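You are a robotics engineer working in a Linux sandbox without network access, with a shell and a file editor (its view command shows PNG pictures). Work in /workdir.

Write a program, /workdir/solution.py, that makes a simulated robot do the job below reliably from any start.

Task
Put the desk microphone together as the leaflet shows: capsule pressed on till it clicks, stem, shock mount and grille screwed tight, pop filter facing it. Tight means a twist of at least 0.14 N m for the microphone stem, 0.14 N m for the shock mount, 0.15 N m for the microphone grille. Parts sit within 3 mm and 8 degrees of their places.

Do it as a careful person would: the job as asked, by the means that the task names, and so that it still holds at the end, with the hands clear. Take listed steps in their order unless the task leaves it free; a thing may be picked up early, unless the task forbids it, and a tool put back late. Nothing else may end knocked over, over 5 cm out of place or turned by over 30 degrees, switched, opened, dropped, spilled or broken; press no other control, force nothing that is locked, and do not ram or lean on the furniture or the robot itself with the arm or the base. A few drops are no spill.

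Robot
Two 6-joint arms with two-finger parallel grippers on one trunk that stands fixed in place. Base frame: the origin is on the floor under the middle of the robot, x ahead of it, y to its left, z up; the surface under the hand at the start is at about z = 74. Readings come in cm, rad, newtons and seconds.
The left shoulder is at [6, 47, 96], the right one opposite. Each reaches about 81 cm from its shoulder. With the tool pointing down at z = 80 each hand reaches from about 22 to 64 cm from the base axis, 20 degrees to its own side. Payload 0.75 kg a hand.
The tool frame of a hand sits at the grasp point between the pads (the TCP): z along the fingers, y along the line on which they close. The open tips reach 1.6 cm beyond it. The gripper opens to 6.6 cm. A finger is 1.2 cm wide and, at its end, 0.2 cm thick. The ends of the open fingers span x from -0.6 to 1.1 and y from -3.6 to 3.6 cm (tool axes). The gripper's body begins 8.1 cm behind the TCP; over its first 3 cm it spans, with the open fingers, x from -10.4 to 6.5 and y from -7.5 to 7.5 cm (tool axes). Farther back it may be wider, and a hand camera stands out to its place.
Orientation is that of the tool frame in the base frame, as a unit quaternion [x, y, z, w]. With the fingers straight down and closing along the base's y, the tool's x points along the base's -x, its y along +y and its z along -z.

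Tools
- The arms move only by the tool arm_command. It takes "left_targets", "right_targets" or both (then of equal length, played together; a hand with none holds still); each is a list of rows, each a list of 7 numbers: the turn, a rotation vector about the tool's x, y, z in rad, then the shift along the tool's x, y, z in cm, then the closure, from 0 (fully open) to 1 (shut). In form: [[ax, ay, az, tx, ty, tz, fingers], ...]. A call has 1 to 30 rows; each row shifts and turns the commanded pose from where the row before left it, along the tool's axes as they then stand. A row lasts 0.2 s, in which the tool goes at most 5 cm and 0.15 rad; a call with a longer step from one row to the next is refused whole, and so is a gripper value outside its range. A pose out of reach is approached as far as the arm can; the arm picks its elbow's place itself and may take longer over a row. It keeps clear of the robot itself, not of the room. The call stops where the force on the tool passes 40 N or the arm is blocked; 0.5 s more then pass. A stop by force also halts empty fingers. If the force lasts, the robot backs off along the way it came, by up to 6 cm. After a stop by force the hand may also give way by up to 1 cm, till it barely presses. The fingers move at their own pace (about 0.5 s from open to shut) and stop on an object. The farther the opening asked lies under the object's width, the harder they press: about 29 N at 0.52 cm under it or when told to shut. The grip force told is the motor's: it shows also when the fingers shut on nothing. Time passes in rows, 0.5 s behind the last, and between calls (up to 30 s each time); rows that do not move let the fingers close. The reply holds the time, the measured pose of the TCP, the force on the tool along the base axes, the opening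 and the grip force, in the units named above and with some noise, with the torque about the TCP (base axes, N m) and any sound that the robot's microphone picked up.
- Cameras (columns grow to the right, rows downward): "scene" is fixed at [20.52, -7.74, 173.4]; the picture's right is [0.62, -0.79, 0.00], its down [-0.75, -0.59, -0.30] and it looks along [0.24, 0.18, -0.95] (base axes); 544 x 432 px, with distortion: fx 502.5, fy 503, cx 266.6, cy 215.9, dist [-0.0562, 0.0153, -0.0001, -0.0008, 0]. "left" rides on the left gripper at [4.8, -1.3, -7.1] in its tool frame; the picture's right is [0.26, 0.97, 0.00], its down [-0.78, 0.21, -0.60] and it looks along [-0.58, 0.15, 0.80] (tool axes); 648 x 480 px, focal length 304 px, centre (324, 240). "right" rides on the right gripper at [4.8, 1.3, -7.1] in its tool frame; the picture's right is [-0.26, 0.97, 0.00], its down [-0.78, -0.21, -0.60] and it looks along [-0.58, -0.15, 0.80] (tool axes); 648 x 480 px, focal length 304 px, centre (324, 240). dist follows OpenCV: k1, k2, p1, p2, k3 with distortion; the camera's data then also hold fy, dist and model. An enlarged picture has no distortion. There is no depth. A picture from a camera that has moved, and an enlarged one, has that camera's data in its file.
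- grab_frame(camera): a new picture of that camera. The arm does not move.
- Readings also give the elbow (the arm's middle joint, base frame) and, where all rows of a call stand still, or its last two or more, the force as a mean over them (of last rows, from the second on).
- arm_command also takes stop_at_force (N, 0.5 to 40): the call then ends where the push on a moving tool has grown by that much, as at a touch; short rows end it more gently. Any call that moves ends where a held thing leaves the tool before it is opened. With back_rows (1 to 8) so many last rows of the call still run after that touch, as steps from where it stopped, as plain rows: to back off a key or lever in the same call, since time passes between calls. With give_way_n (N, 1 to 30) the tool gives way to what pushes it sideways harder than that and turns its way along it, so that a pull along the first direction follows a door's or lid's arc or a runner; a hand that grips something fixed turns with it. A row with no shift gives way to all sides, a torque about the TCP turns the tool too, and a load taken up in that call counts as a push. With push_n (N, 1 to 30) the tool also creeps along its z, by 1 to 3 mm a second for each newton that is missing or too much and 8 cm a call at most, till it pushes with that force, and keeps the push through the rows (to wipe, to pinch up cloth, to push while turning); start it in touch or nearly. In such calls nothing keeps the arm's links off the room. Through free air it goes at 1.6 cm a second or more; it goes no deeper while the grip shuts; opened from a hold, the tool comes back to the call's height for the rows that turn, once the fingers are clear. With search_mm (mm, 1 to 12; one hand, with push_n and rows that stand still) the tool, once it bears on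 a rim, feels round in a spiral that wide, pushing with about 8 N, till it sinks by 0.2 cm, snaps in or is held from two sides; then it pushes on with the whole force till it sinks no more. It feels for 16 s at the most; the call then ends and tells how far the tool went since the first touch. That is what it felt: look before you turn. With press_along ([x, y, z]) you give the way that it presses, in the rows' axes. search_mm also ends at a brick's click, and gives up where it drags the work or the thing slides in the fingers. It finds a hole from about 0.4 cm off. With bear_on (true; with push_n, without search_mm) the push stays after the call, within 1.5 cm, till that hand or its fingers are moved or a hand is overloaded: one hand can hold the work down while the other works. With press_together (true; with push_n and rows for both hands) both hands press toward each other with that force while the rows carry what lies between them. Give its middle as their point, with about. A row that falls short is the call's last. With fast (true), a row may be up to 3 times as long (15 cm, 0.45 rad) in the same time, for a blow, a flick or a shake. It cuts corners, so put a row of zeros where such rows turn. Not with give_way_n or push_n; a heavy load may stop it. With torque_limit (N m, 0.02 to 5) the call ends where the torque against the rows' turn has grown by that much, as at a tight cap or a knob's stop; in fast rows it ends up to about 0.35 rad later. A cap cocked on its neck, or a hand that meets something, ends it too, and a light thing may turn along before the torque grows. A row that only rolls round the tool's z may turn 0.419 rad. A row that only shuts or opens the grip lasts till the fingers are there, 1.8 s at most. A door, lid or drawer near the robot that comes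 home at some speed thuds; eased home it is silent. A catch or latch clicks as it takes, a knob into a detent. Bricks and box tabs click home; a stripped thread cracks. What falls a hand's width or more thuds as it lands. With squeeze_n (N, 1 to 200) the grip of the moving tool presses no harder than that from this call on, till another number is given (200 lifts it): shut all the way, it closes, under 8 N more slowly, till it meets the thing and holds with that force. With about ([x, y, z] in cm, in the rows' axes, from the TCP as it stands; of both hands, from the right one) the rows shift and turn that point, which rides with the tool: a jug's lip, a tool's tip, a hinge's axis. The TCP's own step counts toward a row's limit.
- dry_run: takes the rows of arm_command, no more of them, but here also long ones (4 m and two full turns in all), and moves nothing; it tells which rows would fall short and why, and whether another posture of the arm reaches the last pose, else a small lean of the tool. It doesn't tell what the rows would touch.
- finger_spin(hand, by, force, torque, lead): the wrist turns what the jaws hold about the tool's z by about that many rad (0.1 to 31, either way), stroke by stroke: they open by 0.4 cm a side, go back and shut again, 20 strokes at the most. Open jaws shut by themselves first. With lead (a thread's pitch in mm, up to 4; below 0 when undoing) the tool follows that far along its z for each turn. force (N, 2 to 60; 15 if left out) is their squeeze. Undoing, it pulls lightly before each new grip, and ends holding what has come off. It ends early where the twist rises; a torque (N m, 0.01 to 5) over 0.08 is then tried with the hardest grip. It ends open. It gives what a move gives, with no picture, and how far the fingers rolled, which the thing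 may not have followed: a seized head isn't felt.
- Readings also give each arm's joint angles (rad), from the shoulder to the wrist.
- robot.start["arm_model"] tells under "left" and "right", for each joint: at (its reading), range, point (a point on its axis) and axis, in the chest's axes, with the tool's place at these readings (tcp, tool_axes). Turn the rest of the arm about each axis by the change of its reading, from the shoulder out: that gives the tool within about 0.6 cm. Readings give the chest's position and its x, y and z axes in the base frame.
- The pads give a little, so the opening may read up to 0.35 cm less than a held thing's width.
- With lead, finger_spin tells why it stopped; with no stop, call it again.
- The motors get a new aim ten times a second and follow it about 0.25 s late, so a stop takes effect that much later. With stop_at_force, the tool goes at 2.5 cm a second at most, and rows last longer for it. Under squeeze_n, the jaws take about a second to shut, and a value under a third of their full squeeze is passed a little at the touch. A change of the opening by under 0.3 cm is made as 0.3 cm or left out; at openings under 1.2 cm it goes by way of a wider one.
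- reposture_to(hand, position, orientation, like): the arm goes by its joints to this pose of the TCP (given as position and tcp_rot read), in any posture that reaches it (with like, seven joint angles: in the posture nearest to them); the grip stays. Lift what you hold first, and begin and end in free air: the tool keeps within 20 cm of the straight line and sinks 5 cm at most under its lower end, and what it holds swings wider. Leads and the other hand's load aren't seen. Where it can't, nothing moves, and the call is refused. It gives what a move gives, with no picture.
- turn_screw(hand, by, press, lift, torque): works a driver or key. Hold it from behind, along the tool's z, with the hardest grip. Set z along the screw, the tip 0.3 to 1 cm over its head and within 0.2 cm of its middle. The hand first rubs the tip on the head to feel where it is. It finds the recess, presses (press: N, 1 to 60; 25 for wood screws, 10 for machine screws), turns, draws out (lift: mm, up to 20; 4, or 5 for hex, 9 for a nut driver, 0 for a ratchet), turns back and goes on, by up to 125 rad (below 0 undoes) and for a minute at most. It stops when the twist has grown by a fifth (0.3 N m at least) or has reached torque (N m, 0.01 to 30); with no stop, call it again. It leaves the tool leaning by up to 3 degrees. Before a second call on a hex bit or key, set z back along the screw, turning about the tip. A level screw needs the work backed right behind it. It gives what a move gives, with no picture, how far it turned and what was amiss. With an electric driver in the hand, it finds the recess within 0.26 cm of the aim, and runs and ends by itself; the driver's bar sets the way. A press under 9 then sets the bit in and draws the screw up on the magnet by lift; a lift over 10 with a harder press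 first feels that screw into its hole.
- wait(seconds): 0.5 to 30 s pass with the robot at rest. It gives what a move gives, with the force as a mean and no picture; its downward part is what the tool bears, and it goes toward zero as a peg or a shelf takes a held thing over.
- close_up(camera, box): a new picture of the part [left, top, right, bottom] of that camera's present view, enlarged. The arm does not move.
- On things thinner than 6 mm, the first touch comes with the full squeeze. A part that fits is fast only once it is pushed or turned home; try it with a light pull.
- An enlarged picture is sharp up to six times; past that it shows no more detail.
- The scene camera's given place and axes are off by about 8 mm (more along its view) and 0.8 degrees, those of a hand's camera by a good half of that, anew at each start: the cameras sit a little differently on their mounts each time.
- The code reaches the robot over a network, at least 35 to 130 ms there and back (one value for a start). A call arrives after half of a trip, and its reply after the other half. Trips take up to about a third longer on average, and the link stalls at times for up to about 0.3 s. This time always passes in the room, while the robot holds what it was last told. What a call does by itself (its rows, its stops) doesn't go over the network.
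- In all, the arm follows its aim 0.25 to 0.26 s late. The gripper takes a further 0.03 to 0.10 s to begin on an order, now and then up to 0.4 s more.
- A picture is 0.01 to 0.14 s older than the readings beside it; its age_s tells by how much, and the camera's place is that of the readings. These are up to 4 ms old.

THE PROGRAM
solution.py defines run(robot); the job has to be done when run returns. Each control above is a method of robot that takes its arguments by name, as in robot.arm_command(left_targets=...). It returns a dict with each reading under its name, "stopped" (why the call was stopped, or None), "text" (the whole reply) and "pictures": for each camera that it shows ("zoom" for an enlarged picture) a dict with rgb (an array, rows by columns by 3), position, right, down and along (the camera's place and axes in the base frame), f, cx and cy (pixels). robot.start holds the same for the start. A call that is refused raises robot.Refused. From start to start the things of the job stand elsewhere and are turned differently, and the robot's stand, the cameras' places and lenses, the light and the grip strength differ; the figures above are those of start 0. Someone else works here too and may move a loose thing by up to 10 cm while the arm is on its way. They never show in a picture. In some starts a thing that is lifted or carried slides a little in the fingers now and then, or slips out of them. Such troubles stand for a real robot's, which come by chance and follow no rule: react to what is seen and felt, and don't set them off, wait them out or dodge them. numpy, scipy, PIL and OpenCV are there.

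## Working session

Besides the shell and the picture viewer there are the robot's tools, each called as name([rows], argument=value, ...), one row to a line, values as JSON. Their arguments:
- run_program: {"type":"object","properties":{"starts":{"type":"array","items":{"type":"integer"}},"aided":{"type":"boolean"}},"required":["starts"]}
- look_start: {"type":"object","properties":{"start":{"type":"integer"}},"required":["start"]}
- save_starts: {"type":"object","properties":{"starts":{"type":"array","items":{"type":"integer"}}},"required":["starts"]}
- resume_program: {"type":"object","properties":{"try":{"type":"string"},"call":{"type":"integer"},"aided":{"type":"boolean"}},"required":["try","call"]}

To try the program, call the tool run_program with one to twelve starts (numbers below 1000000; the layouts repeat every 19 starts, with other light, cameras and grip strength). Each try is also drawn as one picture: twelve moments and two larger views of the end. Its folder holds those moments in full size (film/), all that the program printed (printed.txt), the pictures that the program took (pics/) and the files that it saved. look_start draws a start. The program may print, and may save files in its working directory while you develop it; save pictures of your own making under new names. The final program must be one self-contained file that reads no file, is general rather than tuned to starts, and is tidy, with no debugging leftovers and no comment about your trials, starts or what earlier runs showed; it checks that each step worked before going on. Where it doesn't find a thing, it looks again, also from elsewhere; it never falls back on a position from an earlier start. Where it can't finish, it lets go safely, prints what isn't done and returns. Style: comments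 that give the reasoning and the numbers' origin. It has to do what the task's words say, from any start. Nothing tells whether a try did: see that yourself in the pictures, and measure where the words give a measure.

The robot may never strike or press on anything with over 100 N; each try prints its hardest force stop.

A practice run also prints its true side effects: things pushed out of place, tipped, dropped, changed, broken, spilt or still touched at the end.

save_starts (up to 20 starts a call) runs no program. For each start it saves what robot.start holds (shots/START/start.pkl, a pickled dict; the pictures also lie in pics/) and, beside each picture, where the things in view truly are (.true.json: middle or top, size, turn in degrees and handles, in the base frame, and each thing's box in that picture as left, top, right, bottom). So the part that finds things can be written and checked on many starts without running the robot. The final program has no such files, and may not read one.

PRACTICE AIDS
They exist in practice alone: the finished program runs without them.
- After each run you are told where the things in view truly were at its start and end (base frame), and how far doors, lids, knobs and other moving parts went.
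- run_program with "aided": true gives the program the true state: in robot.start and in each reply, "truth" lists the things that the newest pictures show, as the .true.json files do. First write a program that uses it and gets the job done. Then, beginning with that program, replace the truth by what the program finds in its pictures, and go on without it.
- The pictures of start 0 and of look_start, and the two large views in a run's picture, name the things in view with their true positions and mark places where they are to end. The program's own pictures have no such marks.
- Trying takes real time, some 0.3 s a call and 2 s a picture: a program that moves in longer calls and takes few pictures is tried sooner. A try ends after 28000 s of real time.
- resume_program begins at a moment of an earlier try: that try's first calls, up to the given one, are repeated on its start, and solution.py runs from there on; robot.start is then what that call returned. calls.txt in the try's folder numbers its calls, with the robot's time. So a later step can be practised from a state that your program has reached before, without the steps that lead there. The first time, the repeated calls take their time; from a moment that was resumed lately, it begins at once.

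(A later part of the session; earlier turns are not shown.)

```bash
cd /workdir; ls; wc -l src/*.py; cat mk.sh; cat dev/wrap.py; cat sum.sh lg.sh; ls runs | tail -20
```

```text
dev
last.sh
lg.sh
mk.sh
mont.py
pics
runs
shots
solution.py
src
start0
sub.py
sum.sh
tmp
   102 src/a_head.py
   173 src/b_shapes.py
   316 src/c_vision.py
   287 src/d_arm.py
   210 src/e_cell.py
   288 src/f_plan.py
   152 src/g_hand.py
    92 src/gather.py
   248 src/h_join.py
   189 src/i_job.py
  2057 total
#!/bin/bash
# mk.sh [final | RUN CALL [extra.py]]
cd /workdir; cat src/[a-i]_*.py > solution.py
if [ "$1" != final ]; then cat dev/wrap.py >> solution.py
  if [ -n "$1" ]; then echo "RESUME=('$1',$2,True)" >> solution.py; [ -n "$3" ] && cat $3 >> solution.py; else echo "RESUME=None" >> solution.py; fi
fi
python3 -c "import solution" ; rm -f log.txt


# ======== DEV WRAPPER
import pickle, time, os, sys, glob, traceback, resource
np.set_printoptions(suppress=True, linewidth=220, precision=2)
LOG = open('log.txt', 'w')
class Dev: lines = set(); calls = 0; t = 0; truth = {}; fits = []; pics = []; n = 0; job = None; cpu0 = time.process_time(); t0 = time.time()
def log(*a): print(f'{Dev.calls:4d} {Dev.t:5.0f}', *a, file=LOG, flush=True)
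NAMES={'microphone base':'base','microphone stem':'stem','shock mount':'mount','microphone body':'body','microphone capsule':'capsule','microphone grille':'grille','foam windshield':'foam','pop filter post':'post','pop filter':'filter','peg board':'board'}
def truth_pose(t):
    T = turn(UP * t['yaw'] * DEG) @ turn(Y * t['tilt'] * DEG); return placed(T, t['centre'] - T[:3, 2] * t['size'][2] / 2)
def tr(n):
    t = Dev.truth.get(n); return t and (t['centre'], t['yaw'], t['tilt'])
def err(n, T):
    t = Dev.truth.get(n)
    return None if t is None else (apply(T, UP * t['size'][2] / 2) - t['centre']).round(2)
class Proxy:
    def __init__(s, r): s.r = r; s.start = r.start; s.Refused = r.Refused
    def __getattr__(s, k):
        f = getattr(s.r, k)
        def call(**kw):
            r = f(**kw); Dev.calls += 1; Dev.t = r.get('time', Dev.t)
            if 'pictures' in r and r['pictures']:
                Dev.truth = {NAMES[t['name']]: t for t in r.get('truth') or [] if t['name'] in NAMES}; Dev.n += 1; Dev.raw = next(iter(r['pictures'].values()))['position']
            if r.get('stopped') and 'torque grew' not in r['stopped']: log('   STOP', r['stopped'][:150])
            for l in r.get('text', '').split('\n'):
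                if 'leant' in l or 'out of reach' in l or 'struck' in l: log('   NOTE', l[:170])
                elif ':' not in l and l.strip() and l[:40] not in Dev.lines: Dev.lines.add(l[:40]); log('   LINE', l[:170])
            if r.get('heard'): log('   HEARD', r['heard'])
            return r
        return call
def draw(pic, solids, T, size=300):
    o = (255 * (pic.smooth / 255) ** .7).astype('u1')
    uv = pic.outline(solids, T, 4 / pic.scale(T[:3, 3]))[1]
    if not len(uv): return cv2.resize(o, (size, size))
    c = (uv.min(0) + uv.max(0)) / 2; k = min(3, .75 * size / np.ptp(uv, axis=0).max().clip(1))
    o = cv2.warpAffine(o, np.c_[np.eye(2) * k, size / 2 - k * c], (size, size), flags=cv2.INTER_CUBIC)
    for u in (uv - c) * k + size / 2: cv2.circle(o, tuple((u * 16).astype(int).tolist()), 12, (255, 0, 0), -1, cv2.LINE_AA, 4)
    return o
_bf = best_fit
def best_fit(picture, solids, guess, sigma, *a, **k):
    f = _bf(picture, solids, guess, sigma, *a, **k); n = next((n for n in SHAPES if SHAPES[n] is solids), 'foam' if len(solids) == 1 else 'built'); who = sys._getframe(1).f_code.co_name.replace('<genexpr>', sys._getframe(2).f_code.co_name[:4] + ('L' if max(sigma[:2]) > .1 else ''))
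    d = difference(guess, f.pose); m = 'base' if n == 'built' else n; tag = f'{Dev.calls:04d}_{who}_{n}'
    log(f'   {who} {n} q{f.quality:.2f} d', (d[:3] / DEG).round(1), d[3:], 'err', err(m, f.pose), 'tilt', Dev.truth.get(m, {}).get('tilt'), 'pic', Dev.n)
    os.makedirs('fits', exist_ok=True); im = draw(picture, solids, f.pose); cv2.putText(im, f'{tag} {f.quality:.2f}', (3, 12), 0, .42, (255, 255, 0), 1, cv2.LINE_AA); cv2.imwrite(f'fits/{tag}.jpg', im[..., ::-1])
    pickle.dump(dict(raw=Dev.raw, n=Dev.n, f=picture.focal, c=picture.centre, pose=picture.pose, name=n, guess=guess, sigma=sigma, a=a, k=k, fit=f.pose, truth=Dev.truth, fast=list(Dev.job.fast),
        blockers=[(next(((m, i) for m in SHAPES for i, x in enumerate(SHAPES[m]) if x is s), None) or ('finger', ([x for _, x in FINGERS] + GRIPPER).index(s)), T) for s, T in picture.blockers]), open(f'fits/{tag}.pkl', 'wb'))
    return f
def desc(w):
    T = w.pose @ w.grasp.tool; return f"{w.arm.side[0]} lean{np.degrees(np.arcsin(-T[2,0])):.0f} c{w.cost:.1f} at{w.pose[:3,3].round(1)} q{w.arm.chain.angles(T).round(1)}"
def checkpoint(job, tag):
    if not (tag == 'explored' or SAVE): return
    r = job.robot; job.robot = job.left.robot = job.right.robot = None
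    F = job.calibration.fingers; job.calibration.fingers = {}
    class P(pickle.Pickler):
        def reducer_override(s, o):
            return (str, ('@' + o.__name__,)) if False else NotImplemented
        def persistent_id(s, o): return o.__name__ if isinstance(o, type) and globals().get(o.__name__) is o and o.__module__ == __name__ else None
    P(open(f'state_{Dev.calls}.pkl', 'wb')).dump(job); job.robot = job.left.robot = job.right.robot = r; job.calibration.fingers = F
    log('CHECKPOINT', tag, f'cpu {time.process_time()-Dev.cpu0:.0f} real {time.time()-Dev.t0:.0f} mem {resource.getrusage(0).ru_maxrss>>10}')
def hook(cls, name, before=None, after=None):
    f = getattr(cls, name, None)
    if f is None: return
    def g(self, *a, **k):
        if before: before(self, *a, **k)
        r = f(self, *a, **k)
        if after: after(self, r, *a, **k)
        return r
    setattr(cls, name, g)
def show_poses(j, *a, **k):
    j.robot.grab_frame(camera='scene') if AIDED else 0
    log('poses', *[f'{n}{j.poses[n][:2,3].round()}{"" if j.poses[n][2,2]>.9 else "L"}:{err(n, j.poses[n])}' for n in j.poses], 'others', len(j.others))
AIDED = False; SAVE = False
hook(Job, 'calibrate', after=lambda j, r, *a: log('calibrated', len(j.calibration.sightings), 'rms', j.calibration.misfit(np.r_[j.left.errors, j.right.errors, j.calibration.change])[:6*len(j.calibration.sightings)].std().round(2), *[(a.errors[:6] / DEG).round(1) for a in j.arms], err('base', j.calibration.base())))
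hook(Job, 'explore', after=lambda j, r: (show_poses(j), checkpoint(j, 'explored')))
hook(Job, 'survey', before=lambda j, *a: checkpoint(j, 'survey'), after=show_poses)
hook(Job, 'choose_site', after=lambda j, r: log('site', apply(j.site, STUD)))
hook(Job, 'grip', before=lambda j, n, w: (checkpoint(j, 'grip ' + n), log('GRIP', n, desc(w))), after=lambda j, r, n, w: log('   gap', w.arm.read('finger_gap')))
hook(Job, 'put', before=lambda j, w: log('PUT', desc(w)))
hook(Job, 'insert', before=lambda j, n, w: log('INSERT', n, desc(w)))
hook(Job, 'fasten', before=lambda j, n: (checkpoint(j, 'fasten ' + n)))
hook(Job, 'tap', after=lambda j, r, arm, goal, spot, rim, deep: log('   tap', spot[:2], 'at', (arm.pose - goal)[:3, 3], 'F', arm.read('force')))
hook(Job, 'let_go', before=lambda j, arm, *a: log('   let go', arm.side, arm.load, arm.load and (arm.pose @ arm.held)[:3, 3], 'F', arm.read('force')))
TW = []
hook(Arm, 'lower', after=lambda a, r, goal, deepest, give=.25: (give != .25 or a.gap == 0 and not a.load) and log('   lowered', round(r, 2), 'of', round(deepest, 2), 'F', a.read('force')))
hook(Job, 'close_at', after=lambda j, r, arm, T, n, w: n in j.built and n != 'base' and log('   close', n, apply(inverse(arm.pose), middle(n, j.poses[n]))))
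hook(Job, 'outlook', after=lambda j, r, arm, T: log('   outlook', round(float((r - T)[:3, 3] @ T[:3, 1]), 1)))
hook(Job, 'check_stance', after=lambda j, r, n: log('   stance', n, round(np.degrees(np.arccos(np.clip(j.poses[n][2, 2], -1, 1)))), err(n, j.poses[n]), tr(n)))
hook(Job, 'twist', after=lambda j, r, arm: TW.append(round(float(r), 2)))
hook(Job, 'stroke', after=lambda j, r, arm: (log('   stroke', r, f'end {-np.dot(arm.read("wrist_torque"), arm.pose[:3, 2]):.2f} roll {arm.q[5]:.2f} gap', arm.read('finger_gap'), arm.pose[:3, 3], 'F', arm.read('force'), TW), TW.clear()))
hook(Job, 'recover', before=lambda j, *a: log('TROUBLE', *a))
_init = Trouble.__init__
def _trouble(s, *a): _init(s, *a); log('!! trouble:', *a)
Trouble.__init__ = _trouble
hook(Job, '__init__', after=lambda j, r, robot: setattr(Dev, 'job', j))
_run = run
def run(robot):
    global AIDED
    AIDED = 'truth' in robot.start
    proxy = Proxy(robot)
    try:
        if RESUME:
            class U(pickle.Unpickler):
                def persistent_load(s, n): return globals()[n]
            job = Dev.job = U(open(f'/workdir/runs/{RESUME[0]}/state_{RESUME[1]}.pkl', 'rb')).load(); Dev.calls = RESUME[1]; AIDED = RESUME[2]; job.explored = True
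            job.robot = job.left.robot = job.right.robot = proxy
            resumed(job)
        else:
            _run(proxy)
    except BaseException:
        log(traceback.format_exc()[-1500:])
    log('END', Dev.job.fast, f'cpu {time.process_time()-Dev.cpu0:.0f} real {time.time()-Dev.t0:.0f} mem {resource.getrusage(0).ru_maxrss>>10}')
def resumed(job): job.persist()
# sum.sh RUNPREFIX : troubles and ends
for d in runs/$1*; do echo "== $d"; grep -a "trouble\|END\|Error\|STOP\|NOTE\|LINE\|HEARD" $d/log.txt | grep -v "HEARD snap\|except (" | cut -c1-${3:-150} | head -${2:-14}; done
# lg.sh RUNDIR FROMCALL TOCALL [grep -v pattern] [width]
awk -v a=$2 -v b=$3 '$1+0>=a && $1+0<=b' runs/$1/log.txt | grep -av "CHECKPOINT\|TROUBLE${4:+\\|$4}" | sed 's/ tilt 0 pic.*//; s/ pic [0-9]*$//; s/  */ /g; s/^ *\([0-9]*\) [0-9]* /\1 /; s/\[ /[/g; s/ \]/]/g; s/<genexpr>/meas/' | cut -c1-${5:-200}
057_start1
057_start2
057_start3
058_start10
058_start4
058_start5
058_start7
058_start8
058_start9
059_start8
060_start8
061_start8
062_start8
063_start8
064_start11
064_start12
064_start13
064_start14
064_start15
064_start16
```

```bash
cd /workdir; cat src/a_head.py src/b_shapes.py
```

```text
"""Put the desk microphone together, in the leaflet's order.

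The scene camera finds the parts. Each arm then calibrates itself on pictures of the base, because its
readings are off by degrees and the joints take a part from about 0.15 cm only. The base is slid to where
the right hand can stand upright over it. Each part is then fetched, measured in the fingers, felt onto
its seat, screwed or pressed home, and looked at again.

Units: cm, rad, N. A pose is a 4 x 4 matrix in the base frame.
"""
import collections
import contextlib
import copy
import itertools
import math

import cv2
import numpy as np
from scipy.ndimage import binary_erosion, distance_transform_edt
from scipy.optimize import least_squares
from scipy.spatial import ConvexHull, KDTree
from scipy.spatial.transform import Rotation

TABLE = 74.0
X, Y, UP = np.eye(3)
DEG = np.pi / 180


class Trouble(Exception):
    """A step did not go as planned; the caller looks again and retries."""


class Missed(Trouble):
    """The fingers have not got hold of a part that was seen."""


class Askew(Trouble):
    """A part sits on its seat, but not properly."""


# ---------------------------------------------------------------- poses

def shift(vector):
    T = np.eye(4)
    T[:3, 3] = vector
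    return T


def turn(vector):
    T = np.eye(4)
    T[:3, :3] = cv2.Rodrigues(np.asarray(vector, float))[0]
    return T


def inverse(T):
    return np.linalg.inv(T)


def apply(T, points):
    return np.asarray(points, float) @ T[:3, :3].T + T[:3, 3]


def placed(T, position):
    """The orientation of T at another position."""
    return shift(position - T[:3, 3]) @ T


def difference(A, B):
    """Turn (about A's origin) and shift that take pose A to pose B, in base axes."""
    return np.r_[Rotation.from_matrix(B[:3, :3] @ A[:3, :3].T).as_rotvec(), B[:3, 3] - A[:3, 3]]


def nudged(T, change):
    """The reverse of difference."""
    return placed(turn(change[:3]) @ T, T[:3, 3] + change[3:])


def aligning(a, b):
    """The least turn that takes direction a to direction b."""
    axis = np.cross(a, b)
    return turn(axis / (norm(axis) + 1e-12) * np.arctan2(norm(axis), a @ b))


def norm(vectors):
    return np.sqrt(np.einsum("...i,...i", vectors, vectors))


def bearing(vector):
    return np.arctan2(vector[..., 1], vector[..., 0])


def wrapped(angle, period=2 * np.pi):
    return (angle + period / 2) % period - period / 2


def hand_pose(heading, lean=0.0):
    """Fingers down with the tool's -x along heading, then leaning toward it (which lowers the camera)."""
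    return turn(UP * heading) @ turn(Y * (np.pi - lean))


def grid(xs, ys):
    return np.stack(np.meshgrid(xs, ys, [0.0], indexing="ij"), -1).reshape(-1, 3)


# ---------------------------------------------------------------- shapes

class Solid:
    """A convex piece of a thing, with what is needed to draw its edges and to hide others."""

    def __init__(self, corners):
        self.corners = np.asarray(corners, float)
        self.centre = self.corners.mean(0)
        self.radius = norm(self.corners - self.centre).max()
        hull = ConvexHull(self.corners)
        planes = hull.equations
        self.planes = np.unique(planes.round(5), axis=0)
        face, side = np.nonzero(hull.neighbors > np.arange(len(planes))[:, None])
        faces = planes[np.c_[face, hull.neighbors[face, side]]]
        ends = hull.simplices[face[:, None], (side[:, None] + [1, 2]) % 3]
        bend = (faces[:, 0, :3] * faces[:, 1, :3]).sum(1)
        real = bend < 0.99999
        self.edges, self.faces = self.corners[ends[real]], faces[real]
        self.sharp = bend[real] < 0.8  # flatter bends are facets of a round face and don't show

    def moved(self, T):
        return Solid(apply(T, self.corners))

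    def distance(self, points):
        """How far outside the points lie, at the least."""
        return (np.inner(self.planes[:, :3], points).T + self.planes[:, 3]).T.max(0)

    def skin(self):
        """Points all over the surface, at most 1 cm apart."""
        ticks = [np.linspace(a, b, int(b - a) + 2) for a, b in zip(self.corners.min(0), self.corners.max(0))]
        points = np.array(list(itertools.product(*ticks)))
        points = np.r_[self.corners, points[abs(self.distance(points) + 0.45) < 0.5]]
        return points[np.unique((points / 0.7).round(), axis=0, return_index=True)[1]]

    def hides(self, eye, points):
        """Which points lie behind this solid; it is shrunk a little so as not to hide its own edges."""
        normals, offsets = self.planes[:, :3], self.planes[:, 3] + 0.02
        a, b = normals @ eye + offsets, points @ normals.T + offsets
        crossing = a / (a - b + 1e-12)
        enters = np.where((a > 0) & (b < 0), crossing, 0).max(1)
        leaves = np.where((a < 0) & (b > 0), crossing, 1).min(1)
        return ~((a > 0) & (b >= 0)).any(1) & (enters < leaves)


def lathe(profile, y=0.0):
    angles = np.arange(32) * np.pi / 16
    return Solid([(r * np.cos(a), y + r * np.sin(a), z) for r, z in profile for a in angles])


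def rod(radius, low, high, y=0.0):
    return lathe([(radius, low), (radius, high)], y)


def dome(radius, low, high):
    return [(0.3 + (radius - 0.3) * np.cos(a), low + (high - low) * np.sin(a)) for a in np.linspace(0, np.pi / 2, 7)]


def slab(half_x, half_y, levels, radius=0.0, y=0.0):
    """A block with upright edges rounded to radius; each level is (inset, height)."""
    return Solid([(sx * (half_x - radius - inset + radius * np.cos(a)),
                   y + sy * (half_y - radius - inset + radius * np.sin(a)), z)
                  for inset, z in levels for a in np.linspace(0, np.pi / 2, 7) for sx in (-1, 1) for sy in (-1, 1)])


def square_peg(low, high, y=0.0):
    return slab(0.4, 0.4, [(0, low), (0, high - 0.2), (0.1, high)], y=y)


def disc(radius, half):
    angles = np.arange(48) * np.pi / 24
    return Solid([(radius * np.cos(a), y, 6 + radius * np.sin(a)) for a in angles for y in (-half, half)])


def outline(solids, eye, spacing):
    """Points along the edges that show from eye, and the edges' directions there."""
    points, directions = [], []
    for solid in solids:
        front = solid.faces[..., :3] @ eye + solid.faces[..., 3] > 0
        edges = solid.edges[(front[:, 0] != front[:, 1]) | (solid.sharp & front.all(1))]
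        spans = edges[:, 1] - edges[:, 0]
        run = np.r_[0, np.cumsum(norm(spans))]
        at = np.arange(spacing / 2, run[-1], spacing)
        k = np.searchsorted(run, at) - 1
        directions.append(spans[k] / norm(spans[k])[:, None])
        points.append(edges[k, 0] + directions[-1] * (at - run[k])[:, None])
    points, directions = np.concatenate(points), np.concatenate(directions)
    seen = ~np.any([solid.hides(eye, points) for solid in solids], 0)
    return points[seen], directions[seen]


def hidden(eye, points, pieces):
    """Which points lie behind any of these solids, each with its pose."""
    behind, rays = np.zeros(len(points), bool), points - eye
    rays /= norm(rays)[:, None]
    for solid, T in pieces:
        towards = apply(T, solid.centre) - eye
        close = towards @ towards - (rays @ towards) ** 2 < solid.radius ** 2
        if close.any():
            back = inverse(T)
            behind[close] |= solid.hides(apply(back, eye), apply(back, points[close]))
    return behind


# All sizes were fitted to the edges in hand-camera pictures. A part's origin is the middle of its underside.
STUD = np.array([0, 1.65, 0])  # the microphone's axis on the base
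PEG = np.array([0, -4.98, 0])  # the post's axis on the base
SHAPES = {
    "base": [slab(5.47, 7.13, [(0, 0.07), (0, 1.06), (0.04, 1.14), (0.12, 1.18)], 2.18),
             lathe([(1.79, 1.18), (1.39, 2.03)], STUD[1]),
             lathe([(0.33, 2.03), (0.33, 3.0), (0.26, 3.1)], STUD[1]), square_peg(1.18, 2.7, PEG[1])],
    "stem": [rod(1.35, 0.03, 1.28), rod(0.91, 1.28, 3.65), lathe([(0.35, 3.65), (0.35, 4.45), (0.28, 4.55)])],
    "mount": [rod(1.63, 0.07, 1.37), lathe([(2.45, 1.37), (2.77, 2.4), (2.77, 3.2), (2.45, 4.33)]),
              rod(2.13, 4.33, 4.335)],
    "body": [rod(2.1, 0.07, 5.49), rod(2.1, 5.49, 5.92), rod(2.1, 5.92, 7.74),
             lathe([(1.73, 7.74), (1.73, 8.18), (1.62, 8.38)]), lathe([(0.27, 8.38), (0.27, 8.87), (0.19, 9.07)])],
    "capsule": [lathe([(1.05, 0.07), (1.05, 1.54), (0.89, 1.83)]), rod(0.75, 1.83, 1.835)],
    "grille": [lathe([(2.1, 0.07)] + dome(2.1, 3.17, 4.46))],
    "foam": [lathe([(2.83, 0.07)] + dome(2.83, 3.86, 5.73))],
    "post": [slab(0.88, 0.88, [(0, 0.04), (0, 2.13)]), rod(0.58, 2.13, 9.81), rod(0.78, 9.81, 10.19), square_peg(10.19, 11.67)],
    "filter": [slab(0.87, 0.87, [(0, 0.04), (0, 2.01)]), disc(3.97, 0.39), disc(3.48, 0.395)],
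    "board": [slab(8, 3, [(0, 0.07), (0, 1.08)])],
}

# At first the post and the filter stand on the board's pegs; the three are looked for as one shape.
RACKED = {"board": np.eye(4), "post": shift([-5, 0, 1.25]), "filter": shift([3.5, 0, 1.25])}
SHAPES["rack"] = [solid.moved(T) for name, T in RACKED.items() for solid in SHAPES[name]]
CORNERS = {name: np.concatenate([solid.corners for solid in solids]) for name, solids in SHAPES.items()}
HEIGHT = {name: corners[:, 2].max() for name, corners in CORNERS.items()}
RADIUS = {name: norm(corners[:, :2]).max() for name, corners in CORNERS.items()}
SKIN = {name: np.concatenate([solid.skin() for solid in solids]) for name, solids in SHAPES.items()}
ROUND = ("stem", "mount", "body", "capsule", "grille", "foam")
CUPS = ("mount", "capsule", "grille", "foam")  # these can also stand on their heads

# Each part's median brightness, blueness and redness (logs of ratios to the table's), and how much they
# vary. The body's polished top turns white where it mirrors the lamp; the mount's sides mirror the table.
TINTS = {"base": (-0.7, 0.39, -0.13), "rack": (-0.65, -0.05, 0.05), "board": (-0.5, -0.1, 0.08),
         "stem": (-0.3, 0.23, -0.08),
         "mount": (-1.35, 0.22, -0.06), "body": (-0.1, 0.0, -0.03), "capsule": (-0.75, -0.25, 0.01),
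         "grille": (-0.4, 0.25, -0.08), "foam": (-0.5, 1.28, -0.5), "post": (-0.85, 0.0, 0.02), "filter": (-1.0, 0.25, -0.08)}
TINT_SPREAD = {name: (0.6, 0.28, 0.1) if name in ("body", "mount") else (0.35, 0.2, 0.08) for name in TINTS}

# One finger, from its pad outward (y), as four cross-sections from the tip to the gripper's body.
FINGER = np.array([[(x, y, z) for x in xs for y in (-0.08, back)] for xs, back, z in (
    ((0, 1.2), 0.2, 1.6), ((-0.55, 1.9), 0.9, -1.5), ((-1.0, 2.6), 2.0, -3.7), ((-1.8, 2.6), 2.4, -8))])
FINGERS = [(side, Solid(FINGER[k:k + 2].reshape(-1, 3) * [1, side, 1])) for side in (-1, 1) for k in range(3)]
# The lines that outline an open finger in its hand's pictures: the tip, the pad's far edge and the back.
FINGER_LINES = np.array([[(0.2, 3.23, 1.56), (0.9, 3.23, 1.56)], [(0.05, 3.23, 1.4), (-0.4, 3.23, -1.05)],
                         [(1.21, 2.95, 1.4), (1.74, 3.84, -1.05)]])
# The gripper's rail, camera and motor block, from the robot's description and from pictures of it.
GRIPPER = [Solid(list(itertools.product(*spans))) for spans in (
    ((-2.8, 2.8), (-7.5, 7.5), (-11.5, -8.1)), ((2.8, 6.8), (-3, 3), (-12, -6.8)), ((-10.4, 2.8), (-3.5, 3.5), (-15, -10.2)))]
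GRIPPER_SKIN = np.concatenate([np.linspace(*solid.edges.swapaxes(0, 1), 6).reshape(-1, 3) for solid in GRIPPER])


def finger_pieces(tool, gap):
    """The solids of a hand's fingers, each with its pose."""
    return [(solid, tool @ shift(Y * side * gap / 2)) for side, solid in FINGERS]


def middle(name, T):
    return apply(T, UP * HEIGHT[name] / 2)


def resting(name, spot, heading=0.0, tilt=0.0):
    """The part's pose on the table with its middle over spot, its axis tipped toward heading."""
    T = turn(UP * heading) @ turn(Y * tilt) @ turn(UP * np.pi / 2 * (name == "filter"))  # the filter falls on its face
    return shift(np.r_[spot[:2] - middle(name, T)[:2], TABLE + 0.07 - apply(T, CORNERS[name])[:, 2].min()]) @ T


def levelled(name, T):
    """The pose of a standing part, set exactly upright on the table."""
    return shift(np.r_[middle(name, T)[:2], TABLE]) @ turn(UP * bearing(T[:, 0]))
```

```bash
cd /workdir; cat src/c_vision.py
```

```text
# ---------------------------------------------------------------- pictures

DESK = grid(np.arange(26, 66, 2), np.arange(-44, 30, 2)) + UP * TABLE  # mostly bare table


def camera_pose(data):
    T = shift(data["position"])
    T[:3, :3] = Rotation.from_matrix(np.c_[data["right"], data["down"], data["along"]]).as_matrix()
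    return T


def dimness(colours):
    """A gain that lifts edges on dark parts to about the strength of those on bright ones."""
    return 8 / np.sqrt(colours.mean(-1) + 4)


def facings(normals):
    """Which of eight directions each edge faces."""
    return np.round(bearing(normals) * 8 / np.pi).astype(int) % 8


class Picture:
    """A pinhole picture, its camera's pose, and the solids (with their poses) known to be in the way."""

    def __init__(self, data, pose, blockers=()):
        self.pose, self.blockers = pose, list(blockers)
        self.focal, self.centre = data["f"], np.array([data["cx"], data["cy"]])
        self.size = np.array(data["rgb"].shape[1::-1])
        self.smooth = cv2.GaussianBlur(data["rgb"].astype("f4"), (0, 0), 1.0)

        # The strength of the edges that face each of eight directions, capped so that all clear ones count alike.
        across, down = (cv2.Sobel(self.smooth, -1, *order) / 8 for order in ((1, 0), (0, 1)))
        gain = dimness(self.smooth)
        along = [norm(across * math.cos(k * np.pi / 8) + down * math.sin(k * np.pi / 8)) * gain for k in range(8)]
        levels = (np.clip((along[k] - 0.7 * along[k - 4] - 1) * 64, 0, 255).astype(np.uint8) for k in range(8))
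        self.facing = np.array([cv2.dilate(level, None) for level in levels])

        # Each pixel's brightness, blueness and redness, as logs of ratios to the table's colour.
        logs, pixels = np.log(self.smooth + 4), self.project(DESK)
        seen = self.sees(DESK)
        table = np.median(self.lookup(logs, pixels[seen]) if seen.any() else logs.reshape(-1, 3), 0)
        self.tints = (logs - table) @ np.array([[1 / 3, -1, 1], [1 / 3, 0, -1], [1 / 3, 1, 0]], "f4")
        self.bare = (abs(self.tints - [-0.15, -0.02, 0]) < [0.5, 0.13, 0.065]).all(-1)  # the table, lit or shaded
        self.scenery = np.zeros_like(self.bare)  # what is known to show none of the parts

    @property
    def eye(self):
        return self.pose[:3, 3]

    def project(self, points):
        local = (points - self.eye) @ self.pose[:3, :3]
        return self.focal * local[..., :2] / np.maximum(local[..., 2:], 0.1) + self.centre

    def ray(self, pixel):
        return self.pose[:3, :3] @ np.r_[(pixel - self.centre) / self.focal, 1]

    def onto(self, pixel, height):
        """The point at that height which the pixel shows (a far one if it looks upward)."""
        ray = self.ray(pixel)
        return self.eye + ray * (height - self.eye[2]) / min(ray[2], -1e-3)

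    def scale(self, point):
        """Pixels per cm at that point."""
        return self.focal / norm(point - self.eye)

    def inside(self, pixels, border=3):
        return ((pixels > border) & (pixels < self.size - 1 - border)).all(-1)

    def lookup(self, image, pixels):
        pixels = np.clip(pixels + 0.5, 0, self.size - 1).astype(int)
        return image[pixels[..., 1], pixels[..., 0]]

    def sees(self, points):
        return self.inside(self.project(points)) & ~hidden(self.eye, points, self.blockers)

    def behind(self, pieces):
        """The same picture, with these solids in the way too."""
        other = copy.copy(self)
        other.blockers = self.blockers + pieces
        return other

    def shows(self, name, T):
        """Whether most of the part would be in view at that pose."""
        points = apply(T, SKIN[name][::len(SKIN[name]) // 20])
        return self.sees(points).mean() > 0.6

    def mask(self, pieces):
        """The pixels covered by these solids, each with its pose."""
        mask = np.zeros(self.size[::-1], np.uint8)
        for solid, T in pieces:
            corners = apply(T, solid.corners)
            if ((corners - self.eye) @ self.pose[:3, 2]).max() > 1:
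                cv2.fillConvexPoly(mask, cv2.convexHull(self.project(corners).round().astype("i4")), 1)
        return mask

    def outline(self, solids, T, spacing):
        """The visible edge points of a shape at pose T, their pixels and the edges' normals in the picture."""
        points, directions = outline(solids, apply(inverse(T), self.eye), spacing)
        points = apply(T, points)
        pixels = self.project(points)
        along = self.project(points + 0.01 * directions @ T[:3, :3].T) - pixels
        normals = along[:, ::-1] * [1, -1] / (norm(along)[:, None] + 1e-9)
        seen = self.sees(points)
        return points[seen], pixels[seen], normals[seen]

    def match(self, pixels, normals, radius):
        """The best mean strength of edges along an outline moved by up to radius (px), and that move."""
        width = 2 * int(radius) + 1
        scores = sum(cv2.getRectSubPix(self.facing[way], (width, width), pixel, patchType=cv2.CV_32F)
                     for way, pixel in zip(facings(normals), pixels.round()))
        _, score, _, where = cv2.minMaxLoc(scores)
        return score / 255 / len(pixels), np.array(where) - width // 2

    def edges(self, pixels, normals, spread):
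        """How far along each normal (px) the likeliest edge lies, and a weight from its strength."""
        reach = int(3 * spread) + 2
        steps = np.arange(-reach - 1, reach + 2)
        line = pixels[:, None] + normals[:, None] * steps[:, None]
        aside = (normals[:, ::-1] * [1, -1])[:, None]
        profile = sum(cv2.remap(self.smooth, (line + k * aside).astype("f4"), None, cv2.INTER_LINEAR,
                                borderMode=cv2.BORDER_REPLICATE) for k in (-1.5, 0, 1.5)) / 3
        slope = norm(profile[:, 2:] - profile[:, :-2]) / 2
        before, here, after = slope[:, :-2], slope[:, 1:-1], slope[:, 2:]
        strength = here * dimness(profile[:, 2:-2])
        peaks = (here >= after) & (here > before) & (strength > 1.5)  # the grain stays under 1.5
        merit = peaks * np.sqrt(strength) * np.exp(-0.5 * (steps[2:-2] / spread) ** 2)
        best = np.arange(len(pixels)), merit.argmax(1)
        a, b, c = before[best], here[best], after[best]
        found = merit[best] > 0.3
        offsets = steps[2:-2][best[1]] + 0.5 * (a - c) / (a - 2 * b + c - 1e-9)
        return np.where(found, offsets, 0), found * np.minimum(strength[best] / 8, 1)


class Fit:
    """The pose near a guess at which a shape's edges lie best on a picture's.

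    sigma tells how far the guess may be off: three turns about the axes of frame, then three shifts along them.
    The search begins at start, and looks for edges as far as reach (cm) at first. length is that of the visible
    outline, quality the share of it that ends on an edge, merit the same less a toll for straying from the guess,
    and information the inverse covariance that the picture gives.
    """

    def __init__(self, picture, solids, guess, sigma, reach=0.4, frame=None, start=None):
        frame = shift(guess[:3, 3]) if frame is None else frame
        to_frame = np.kron(np.eye(2), frame[:3, :3].T)
        to_frame[3:, :3] = frame[:3, :3].T @ np.cross(np.eye(3), (frame - guess)[:3, 3]).T
        prior = to_frame.T @ np.diag(1 / np.square(sigma)) @ to_frame
        scale = picture.scale(guess[:3, 3])
        self.pose, self.information = guess if start is None else start, np.zeros((6, 6))
        self.quality = self.merit = self.length = 0.0
        close = max(1, 0.05 * scale)  # the shapes are good to about 0.05 cm
        for spread in np.geomspace(max(reach * scale, 2), 1.5 * close, 7):
            points, pixels, normals = picture.outline(solids, self.pose, 4 / scale)
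            self.length = len(points) * 4 / scale
            if len(points) < 10:
                return
            offsets, strengths = picture.edges(pixels, normals, spread)
            motions = [np.cross(axis, points - self.pose[:3, 3]) for axis in np.eye(3)] + list(np.eye(3))
            J = np.array([((picture.project(points + 1e-3 * m) - pixels) * normals).sum(1) / 1e-3 for m in motions]).T
            change, gone = np.zeros(6), difference(guess, self.pose)
            for _ in range(4):
                misses = offsets - J @ change
                weights = strengths / (1 + (2 * misses / spread) ** 2) ** 2 / spread ** 2
                self.information = J.T @ (J * weights[:, None])
                change = np.linalg.solve(self.information + prior, J.T @ (weights * offsets) - prior @ gone)
            self.pose = nudged(self.pose, change)
        self.quality = np.mean((abs(misses) < close) & (strengths > 0.2))
        self.merit = self.quality - 0.005 * gone @ prior @ gone


DRAWS = np.random.default_rng(0).normal(size=(20, 1000, 6))


def best_fit(picture, solids, guess, sigma, frame=None):
    """A single fit may cling to a shadow, or to the wrong one of two close edges. So poses are drawn from all
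    over the guess's range, and fits are begun at the 24 distinct ones whose outlines lie most on edges."""
    frame = shift(guess[:3, 3]) if frame is None else frame
    best = Fit(picture, solids, guess, sigma, 0.2, frame)
    points, _, normals = picture.outline(solids, guess, 3 / picture.scale(guess[:3, 3]))
    if len(points) < 20:
        return best
    some = np.linspace(0, len(points) - 1, 100).astype(int)
    points, ways = apply(inverse(frame), points[some]), facings(normals[some])
    moves, scores = np.zeros((*DRAWS.shape[:2], 4, 4)) + np.eye(4), []
    for draws, M in zip(1.2 * DRAWS, moves):
        M[:, :3] = np.dstack([Rotation.from_rotvec(draws[:, :3] * sigma[:3]).as_matrix(), draws[:, 3:] * sigma[3:]])
        pixels = picture.project(np.c_[points, np.ones(100)] @ (frame @ M)[:, :3].transpose(0, 2, 1))
        x, y = np.clip(pixels + 0.5, 0, picture.size - 1).astype(int).T
        scores.append(picture.facing[ways[:, None], y, x].mean(0) / 255 - 0.005 * np.square(draws).sum(1))
    moves = moves.reshape(-1, 4, 4)[np.argsort(-np.ravel(scores))[:1000]]
    places = np.array([apply(M, points[::20]) for M in moves])
    for _ in range(24):
        if len(moves):
            fit = Fit(picture, solids, guess, sigma, 0.12, frame, frame @ moves[0] @ inverse(frame) @ guess)
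            best = max(best, fit, key=lambda fit: fit.merit)
            distinct = norm(places - places[0]).max(1) > 0.1 + 0.3 * min(sigma[3], 0.7)
            moves, places = moves[distinct], places[distinct]
    return best


def sighted(picture, solids, guess, span):
    """The guess, swung about the camera to where the shape's outline matches best within span (rad).

    This is for a camera whose aim is not yet known: its error moves and rolls the whole picture.
    """
    _, pixels, normals = picture.outline(solids, guess, 6 / picture.scale(guess[:3, 3]))
    if len(pixels) < 20:
        return guess
    centre = pixels.mean(0)
    _, move, roll = max(((*picture.match((pixels - centre) @ about(2, roll)[:2, :2].T * size + centre, normals,
                                         span * picture.focal), roll)
                         for roll in np.linspace(-span / 2, span / 2, 2 * int(span / 0.06) + 1)
                         for size in np.linspace(0.94, 1.06, 7)), key=lambda match: match[0])
    ray = picture.ray(centre) / norm(picture.ray(centre))
    swing = aligning(ray, picture.ray(centre + move)) @ turn(ray * roll)
    return shift(picture.eye) @ swing @ shift(-picture.eye) @ guess


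def best_match(picture, name, guess, radius):
    """How well the part's outline matches at best when shifted level by up to radius, and the pose there."""
    centre = middle(name, guess)
    _, pixels, normals = picture.outline(SHAPES[name], guess, HEIGHT[name] ** 0.5 / 5)
    if len(pixels) < 20:
        return 0, guess
    score, move = picture.match(pixels, normals, radius * picture.scale(centre))
    return score, shift(picture.onto(picture.project(centre) + move, centre[2]) - centre) @ guess


def likeness(picture, name, fit):
    """The fit's quality, lowered where the colour is wrong or there is no table round it (as in the leaflet)."""
    mask = picture.mask([(solid, fit.pose) for solid in SHAPES[name]])
    clear = picture.mask(picture.blockers) == 0
    inner = (cv2.erode(mask, None) > 0) & clear
    around = (cv2.dilate(mask, None, iterations=int(picture.scale(fit.pose[:3, 3]))) > mask) & clear
    if not inner.any() or not around.any():
        return 0
    wrong = norm((np.median(picture.tints[inner], 0) - TINTS[name]) / TINT_SPREAD[name])
    return fit.quality * np.exp(-(wrong / 2.5) ** 2) * min(1, 0.5 + picture.bare[around].mean())


def refined(picture, name, guess, tilting=0.01):
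    """The likeness and the pose of the part, fitted from a close guess."""
    fit = Fit(picture, SHAPES[name], guess, [tilting, tilting, 0.15, 0.5, 0.5, 0.15 + 2 * tilting])
    return likeness(picture, name, fit), fit.pose


def candidates(picture, name, stances, unexplained):
    """Poses at which the part may be, anywhere in the picture, in any of its stances (heading and tilt).

    The picture is searched in tiles of 4 degrees, within which the outline hardly changes.
    """
    tile, matches, fits = picture.focal / 14, [], []
    room = distance_transform_edt(~unexplained)
    for pixel in grid(*(np.arange(tile / 2, size, tile) for size in picture.size))[:, :2]:
        spot = picture.onto(pixel, TABLE + HEIGHT[name] / 3)
        if picture.lookup(room, pixel) < 0.7 * tile and 16 < spot[0] < 78 and abs(spot[1]) < 46:
            matches += [best_match(picture, name, resting(name, spot, *stance), 0.7 * tile / picture.scale(spot))
                        for stance in stances]
    for _, T in sorted(matches, key=lambda match: -match[0]):
        if len(fits) < 12 and all(norm(difference(T, other) * [3, 3, 3, 1, 1, 1]) > 1.5 for other in fits):
            fits.append(T)
    return [T for _, T in sorted((refined(picture, name, T) for T in fits), key=lambda found: -found[0])[:5]]


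class Calibration:
    """Sightings of the base and of the fingers by the hand cameras, and the arms' errors that explain them."""

    # Expected sizes: the readings are "2 to 6 degrees" off, the cameras half a degree and half a cm.
    SIGMA = np.r_[0.03, 0.012, 0.015, 0.05, 0.03, 0.05, [0.01] * 3, [0.5] * 3]

    def __init__(self, arms, guess):
        self.arms, self.guess, self.sightings, self.fingers = arms, guess, [], {}
        self.change = np.zeros(3)  # how the base is turned and shifted on the table, from the guess

    def base(self, change=None):
        return nudged(self.guess, np.r_[0, 0, self.change if change is None else change, 0])

    def add_base(self, arm, picture, fit):
        axes = np.kron(np.eye(2), picture.pose[:3, :3])
        # Play in the joints adds about 0.1 degree and 0.1 cm to what the picture leaves open.
        covariance = np.linalg.inv(axes.T @ fit.information @ axes) + np.diag([0.002 ** 2] * 3 + [0.1 ** 2] * 3)
        self.sightings.append((self.arms.index(arm), arm.q - arm.errors[:6], inverse(picture.pose) @ fit.pose,
                               np.linalg.inv(np.linalg.cholesky(covariance))))
        self.solve()

    def add_fingers(self, arm, pictures):
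        """In the median of pictures from many poses only the fingers stay sharp."""
        picture = copy.copy(pictures[0])
        picture.smooth = np.median([p.smooth for p in pictures], 0)
        lines = np.r_[FINGER_LINES, FINGER_LINES * [1, -1, 1]]
        points = np.linspace(lines[:, 0], lines[:, 1], 10)
        for spread in (8, 5, 3, 2):
            picture.pose = arm.on_mount(arm.errors)
            pixels = picture.project(points)
            along = np.gradient(pixels, axis=0).reshape(-1, 2)
            pixels, normals = pixels.reshape(-1, 2), along[:, ::-1] * [1, -1] / norm(along)[:, None]
            offsets, strengths = picture.edges(pixels, normals, spread)
            self.fingers[self.arms.index(arm)] = (picture, points.reshape(-1, 3), pixels + normals * offsets[:, None],
                                                  normals * strengths[:, None] / spread)
            self.solve()

    def solve(self):
        x = least_squares(self.misfit, np.r_[self.arms[0].errors, self.arms[1].errors, self.change],
                          loss="soft_l1", f_scale=2, x_scale="jac", ftol=1e-4).x
        self.arms[0].errors, self.arms[1].errors, self.change = x[:12], x[12:24], x[24:]

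    def misfit(self, x):
        errors, base = x[:24].reshape(2, 12), self.base(x[24:])
        mounts = [arm.on_mount(own) for arm, own in zip(self.arms, errors)]
        misses = [weight @ difference(seen, inverse(self.arms[k].chain.tool(q + errors[k, :6]) @ mounts[k]) @ base)
                  for k, q, seen, weight in self.sightings]
        for k, (picture, points, pixels, normals) in self.fingers.items():
            picture.pose = mounts[k]
            misses.append(((picture.project(points) - pixels) * normals).sum(1))
        return np.concatenate([*misses, (errors / self.SIGMA).ravel(), x[24:] / [0.03, 1.5, 1.5]])
```

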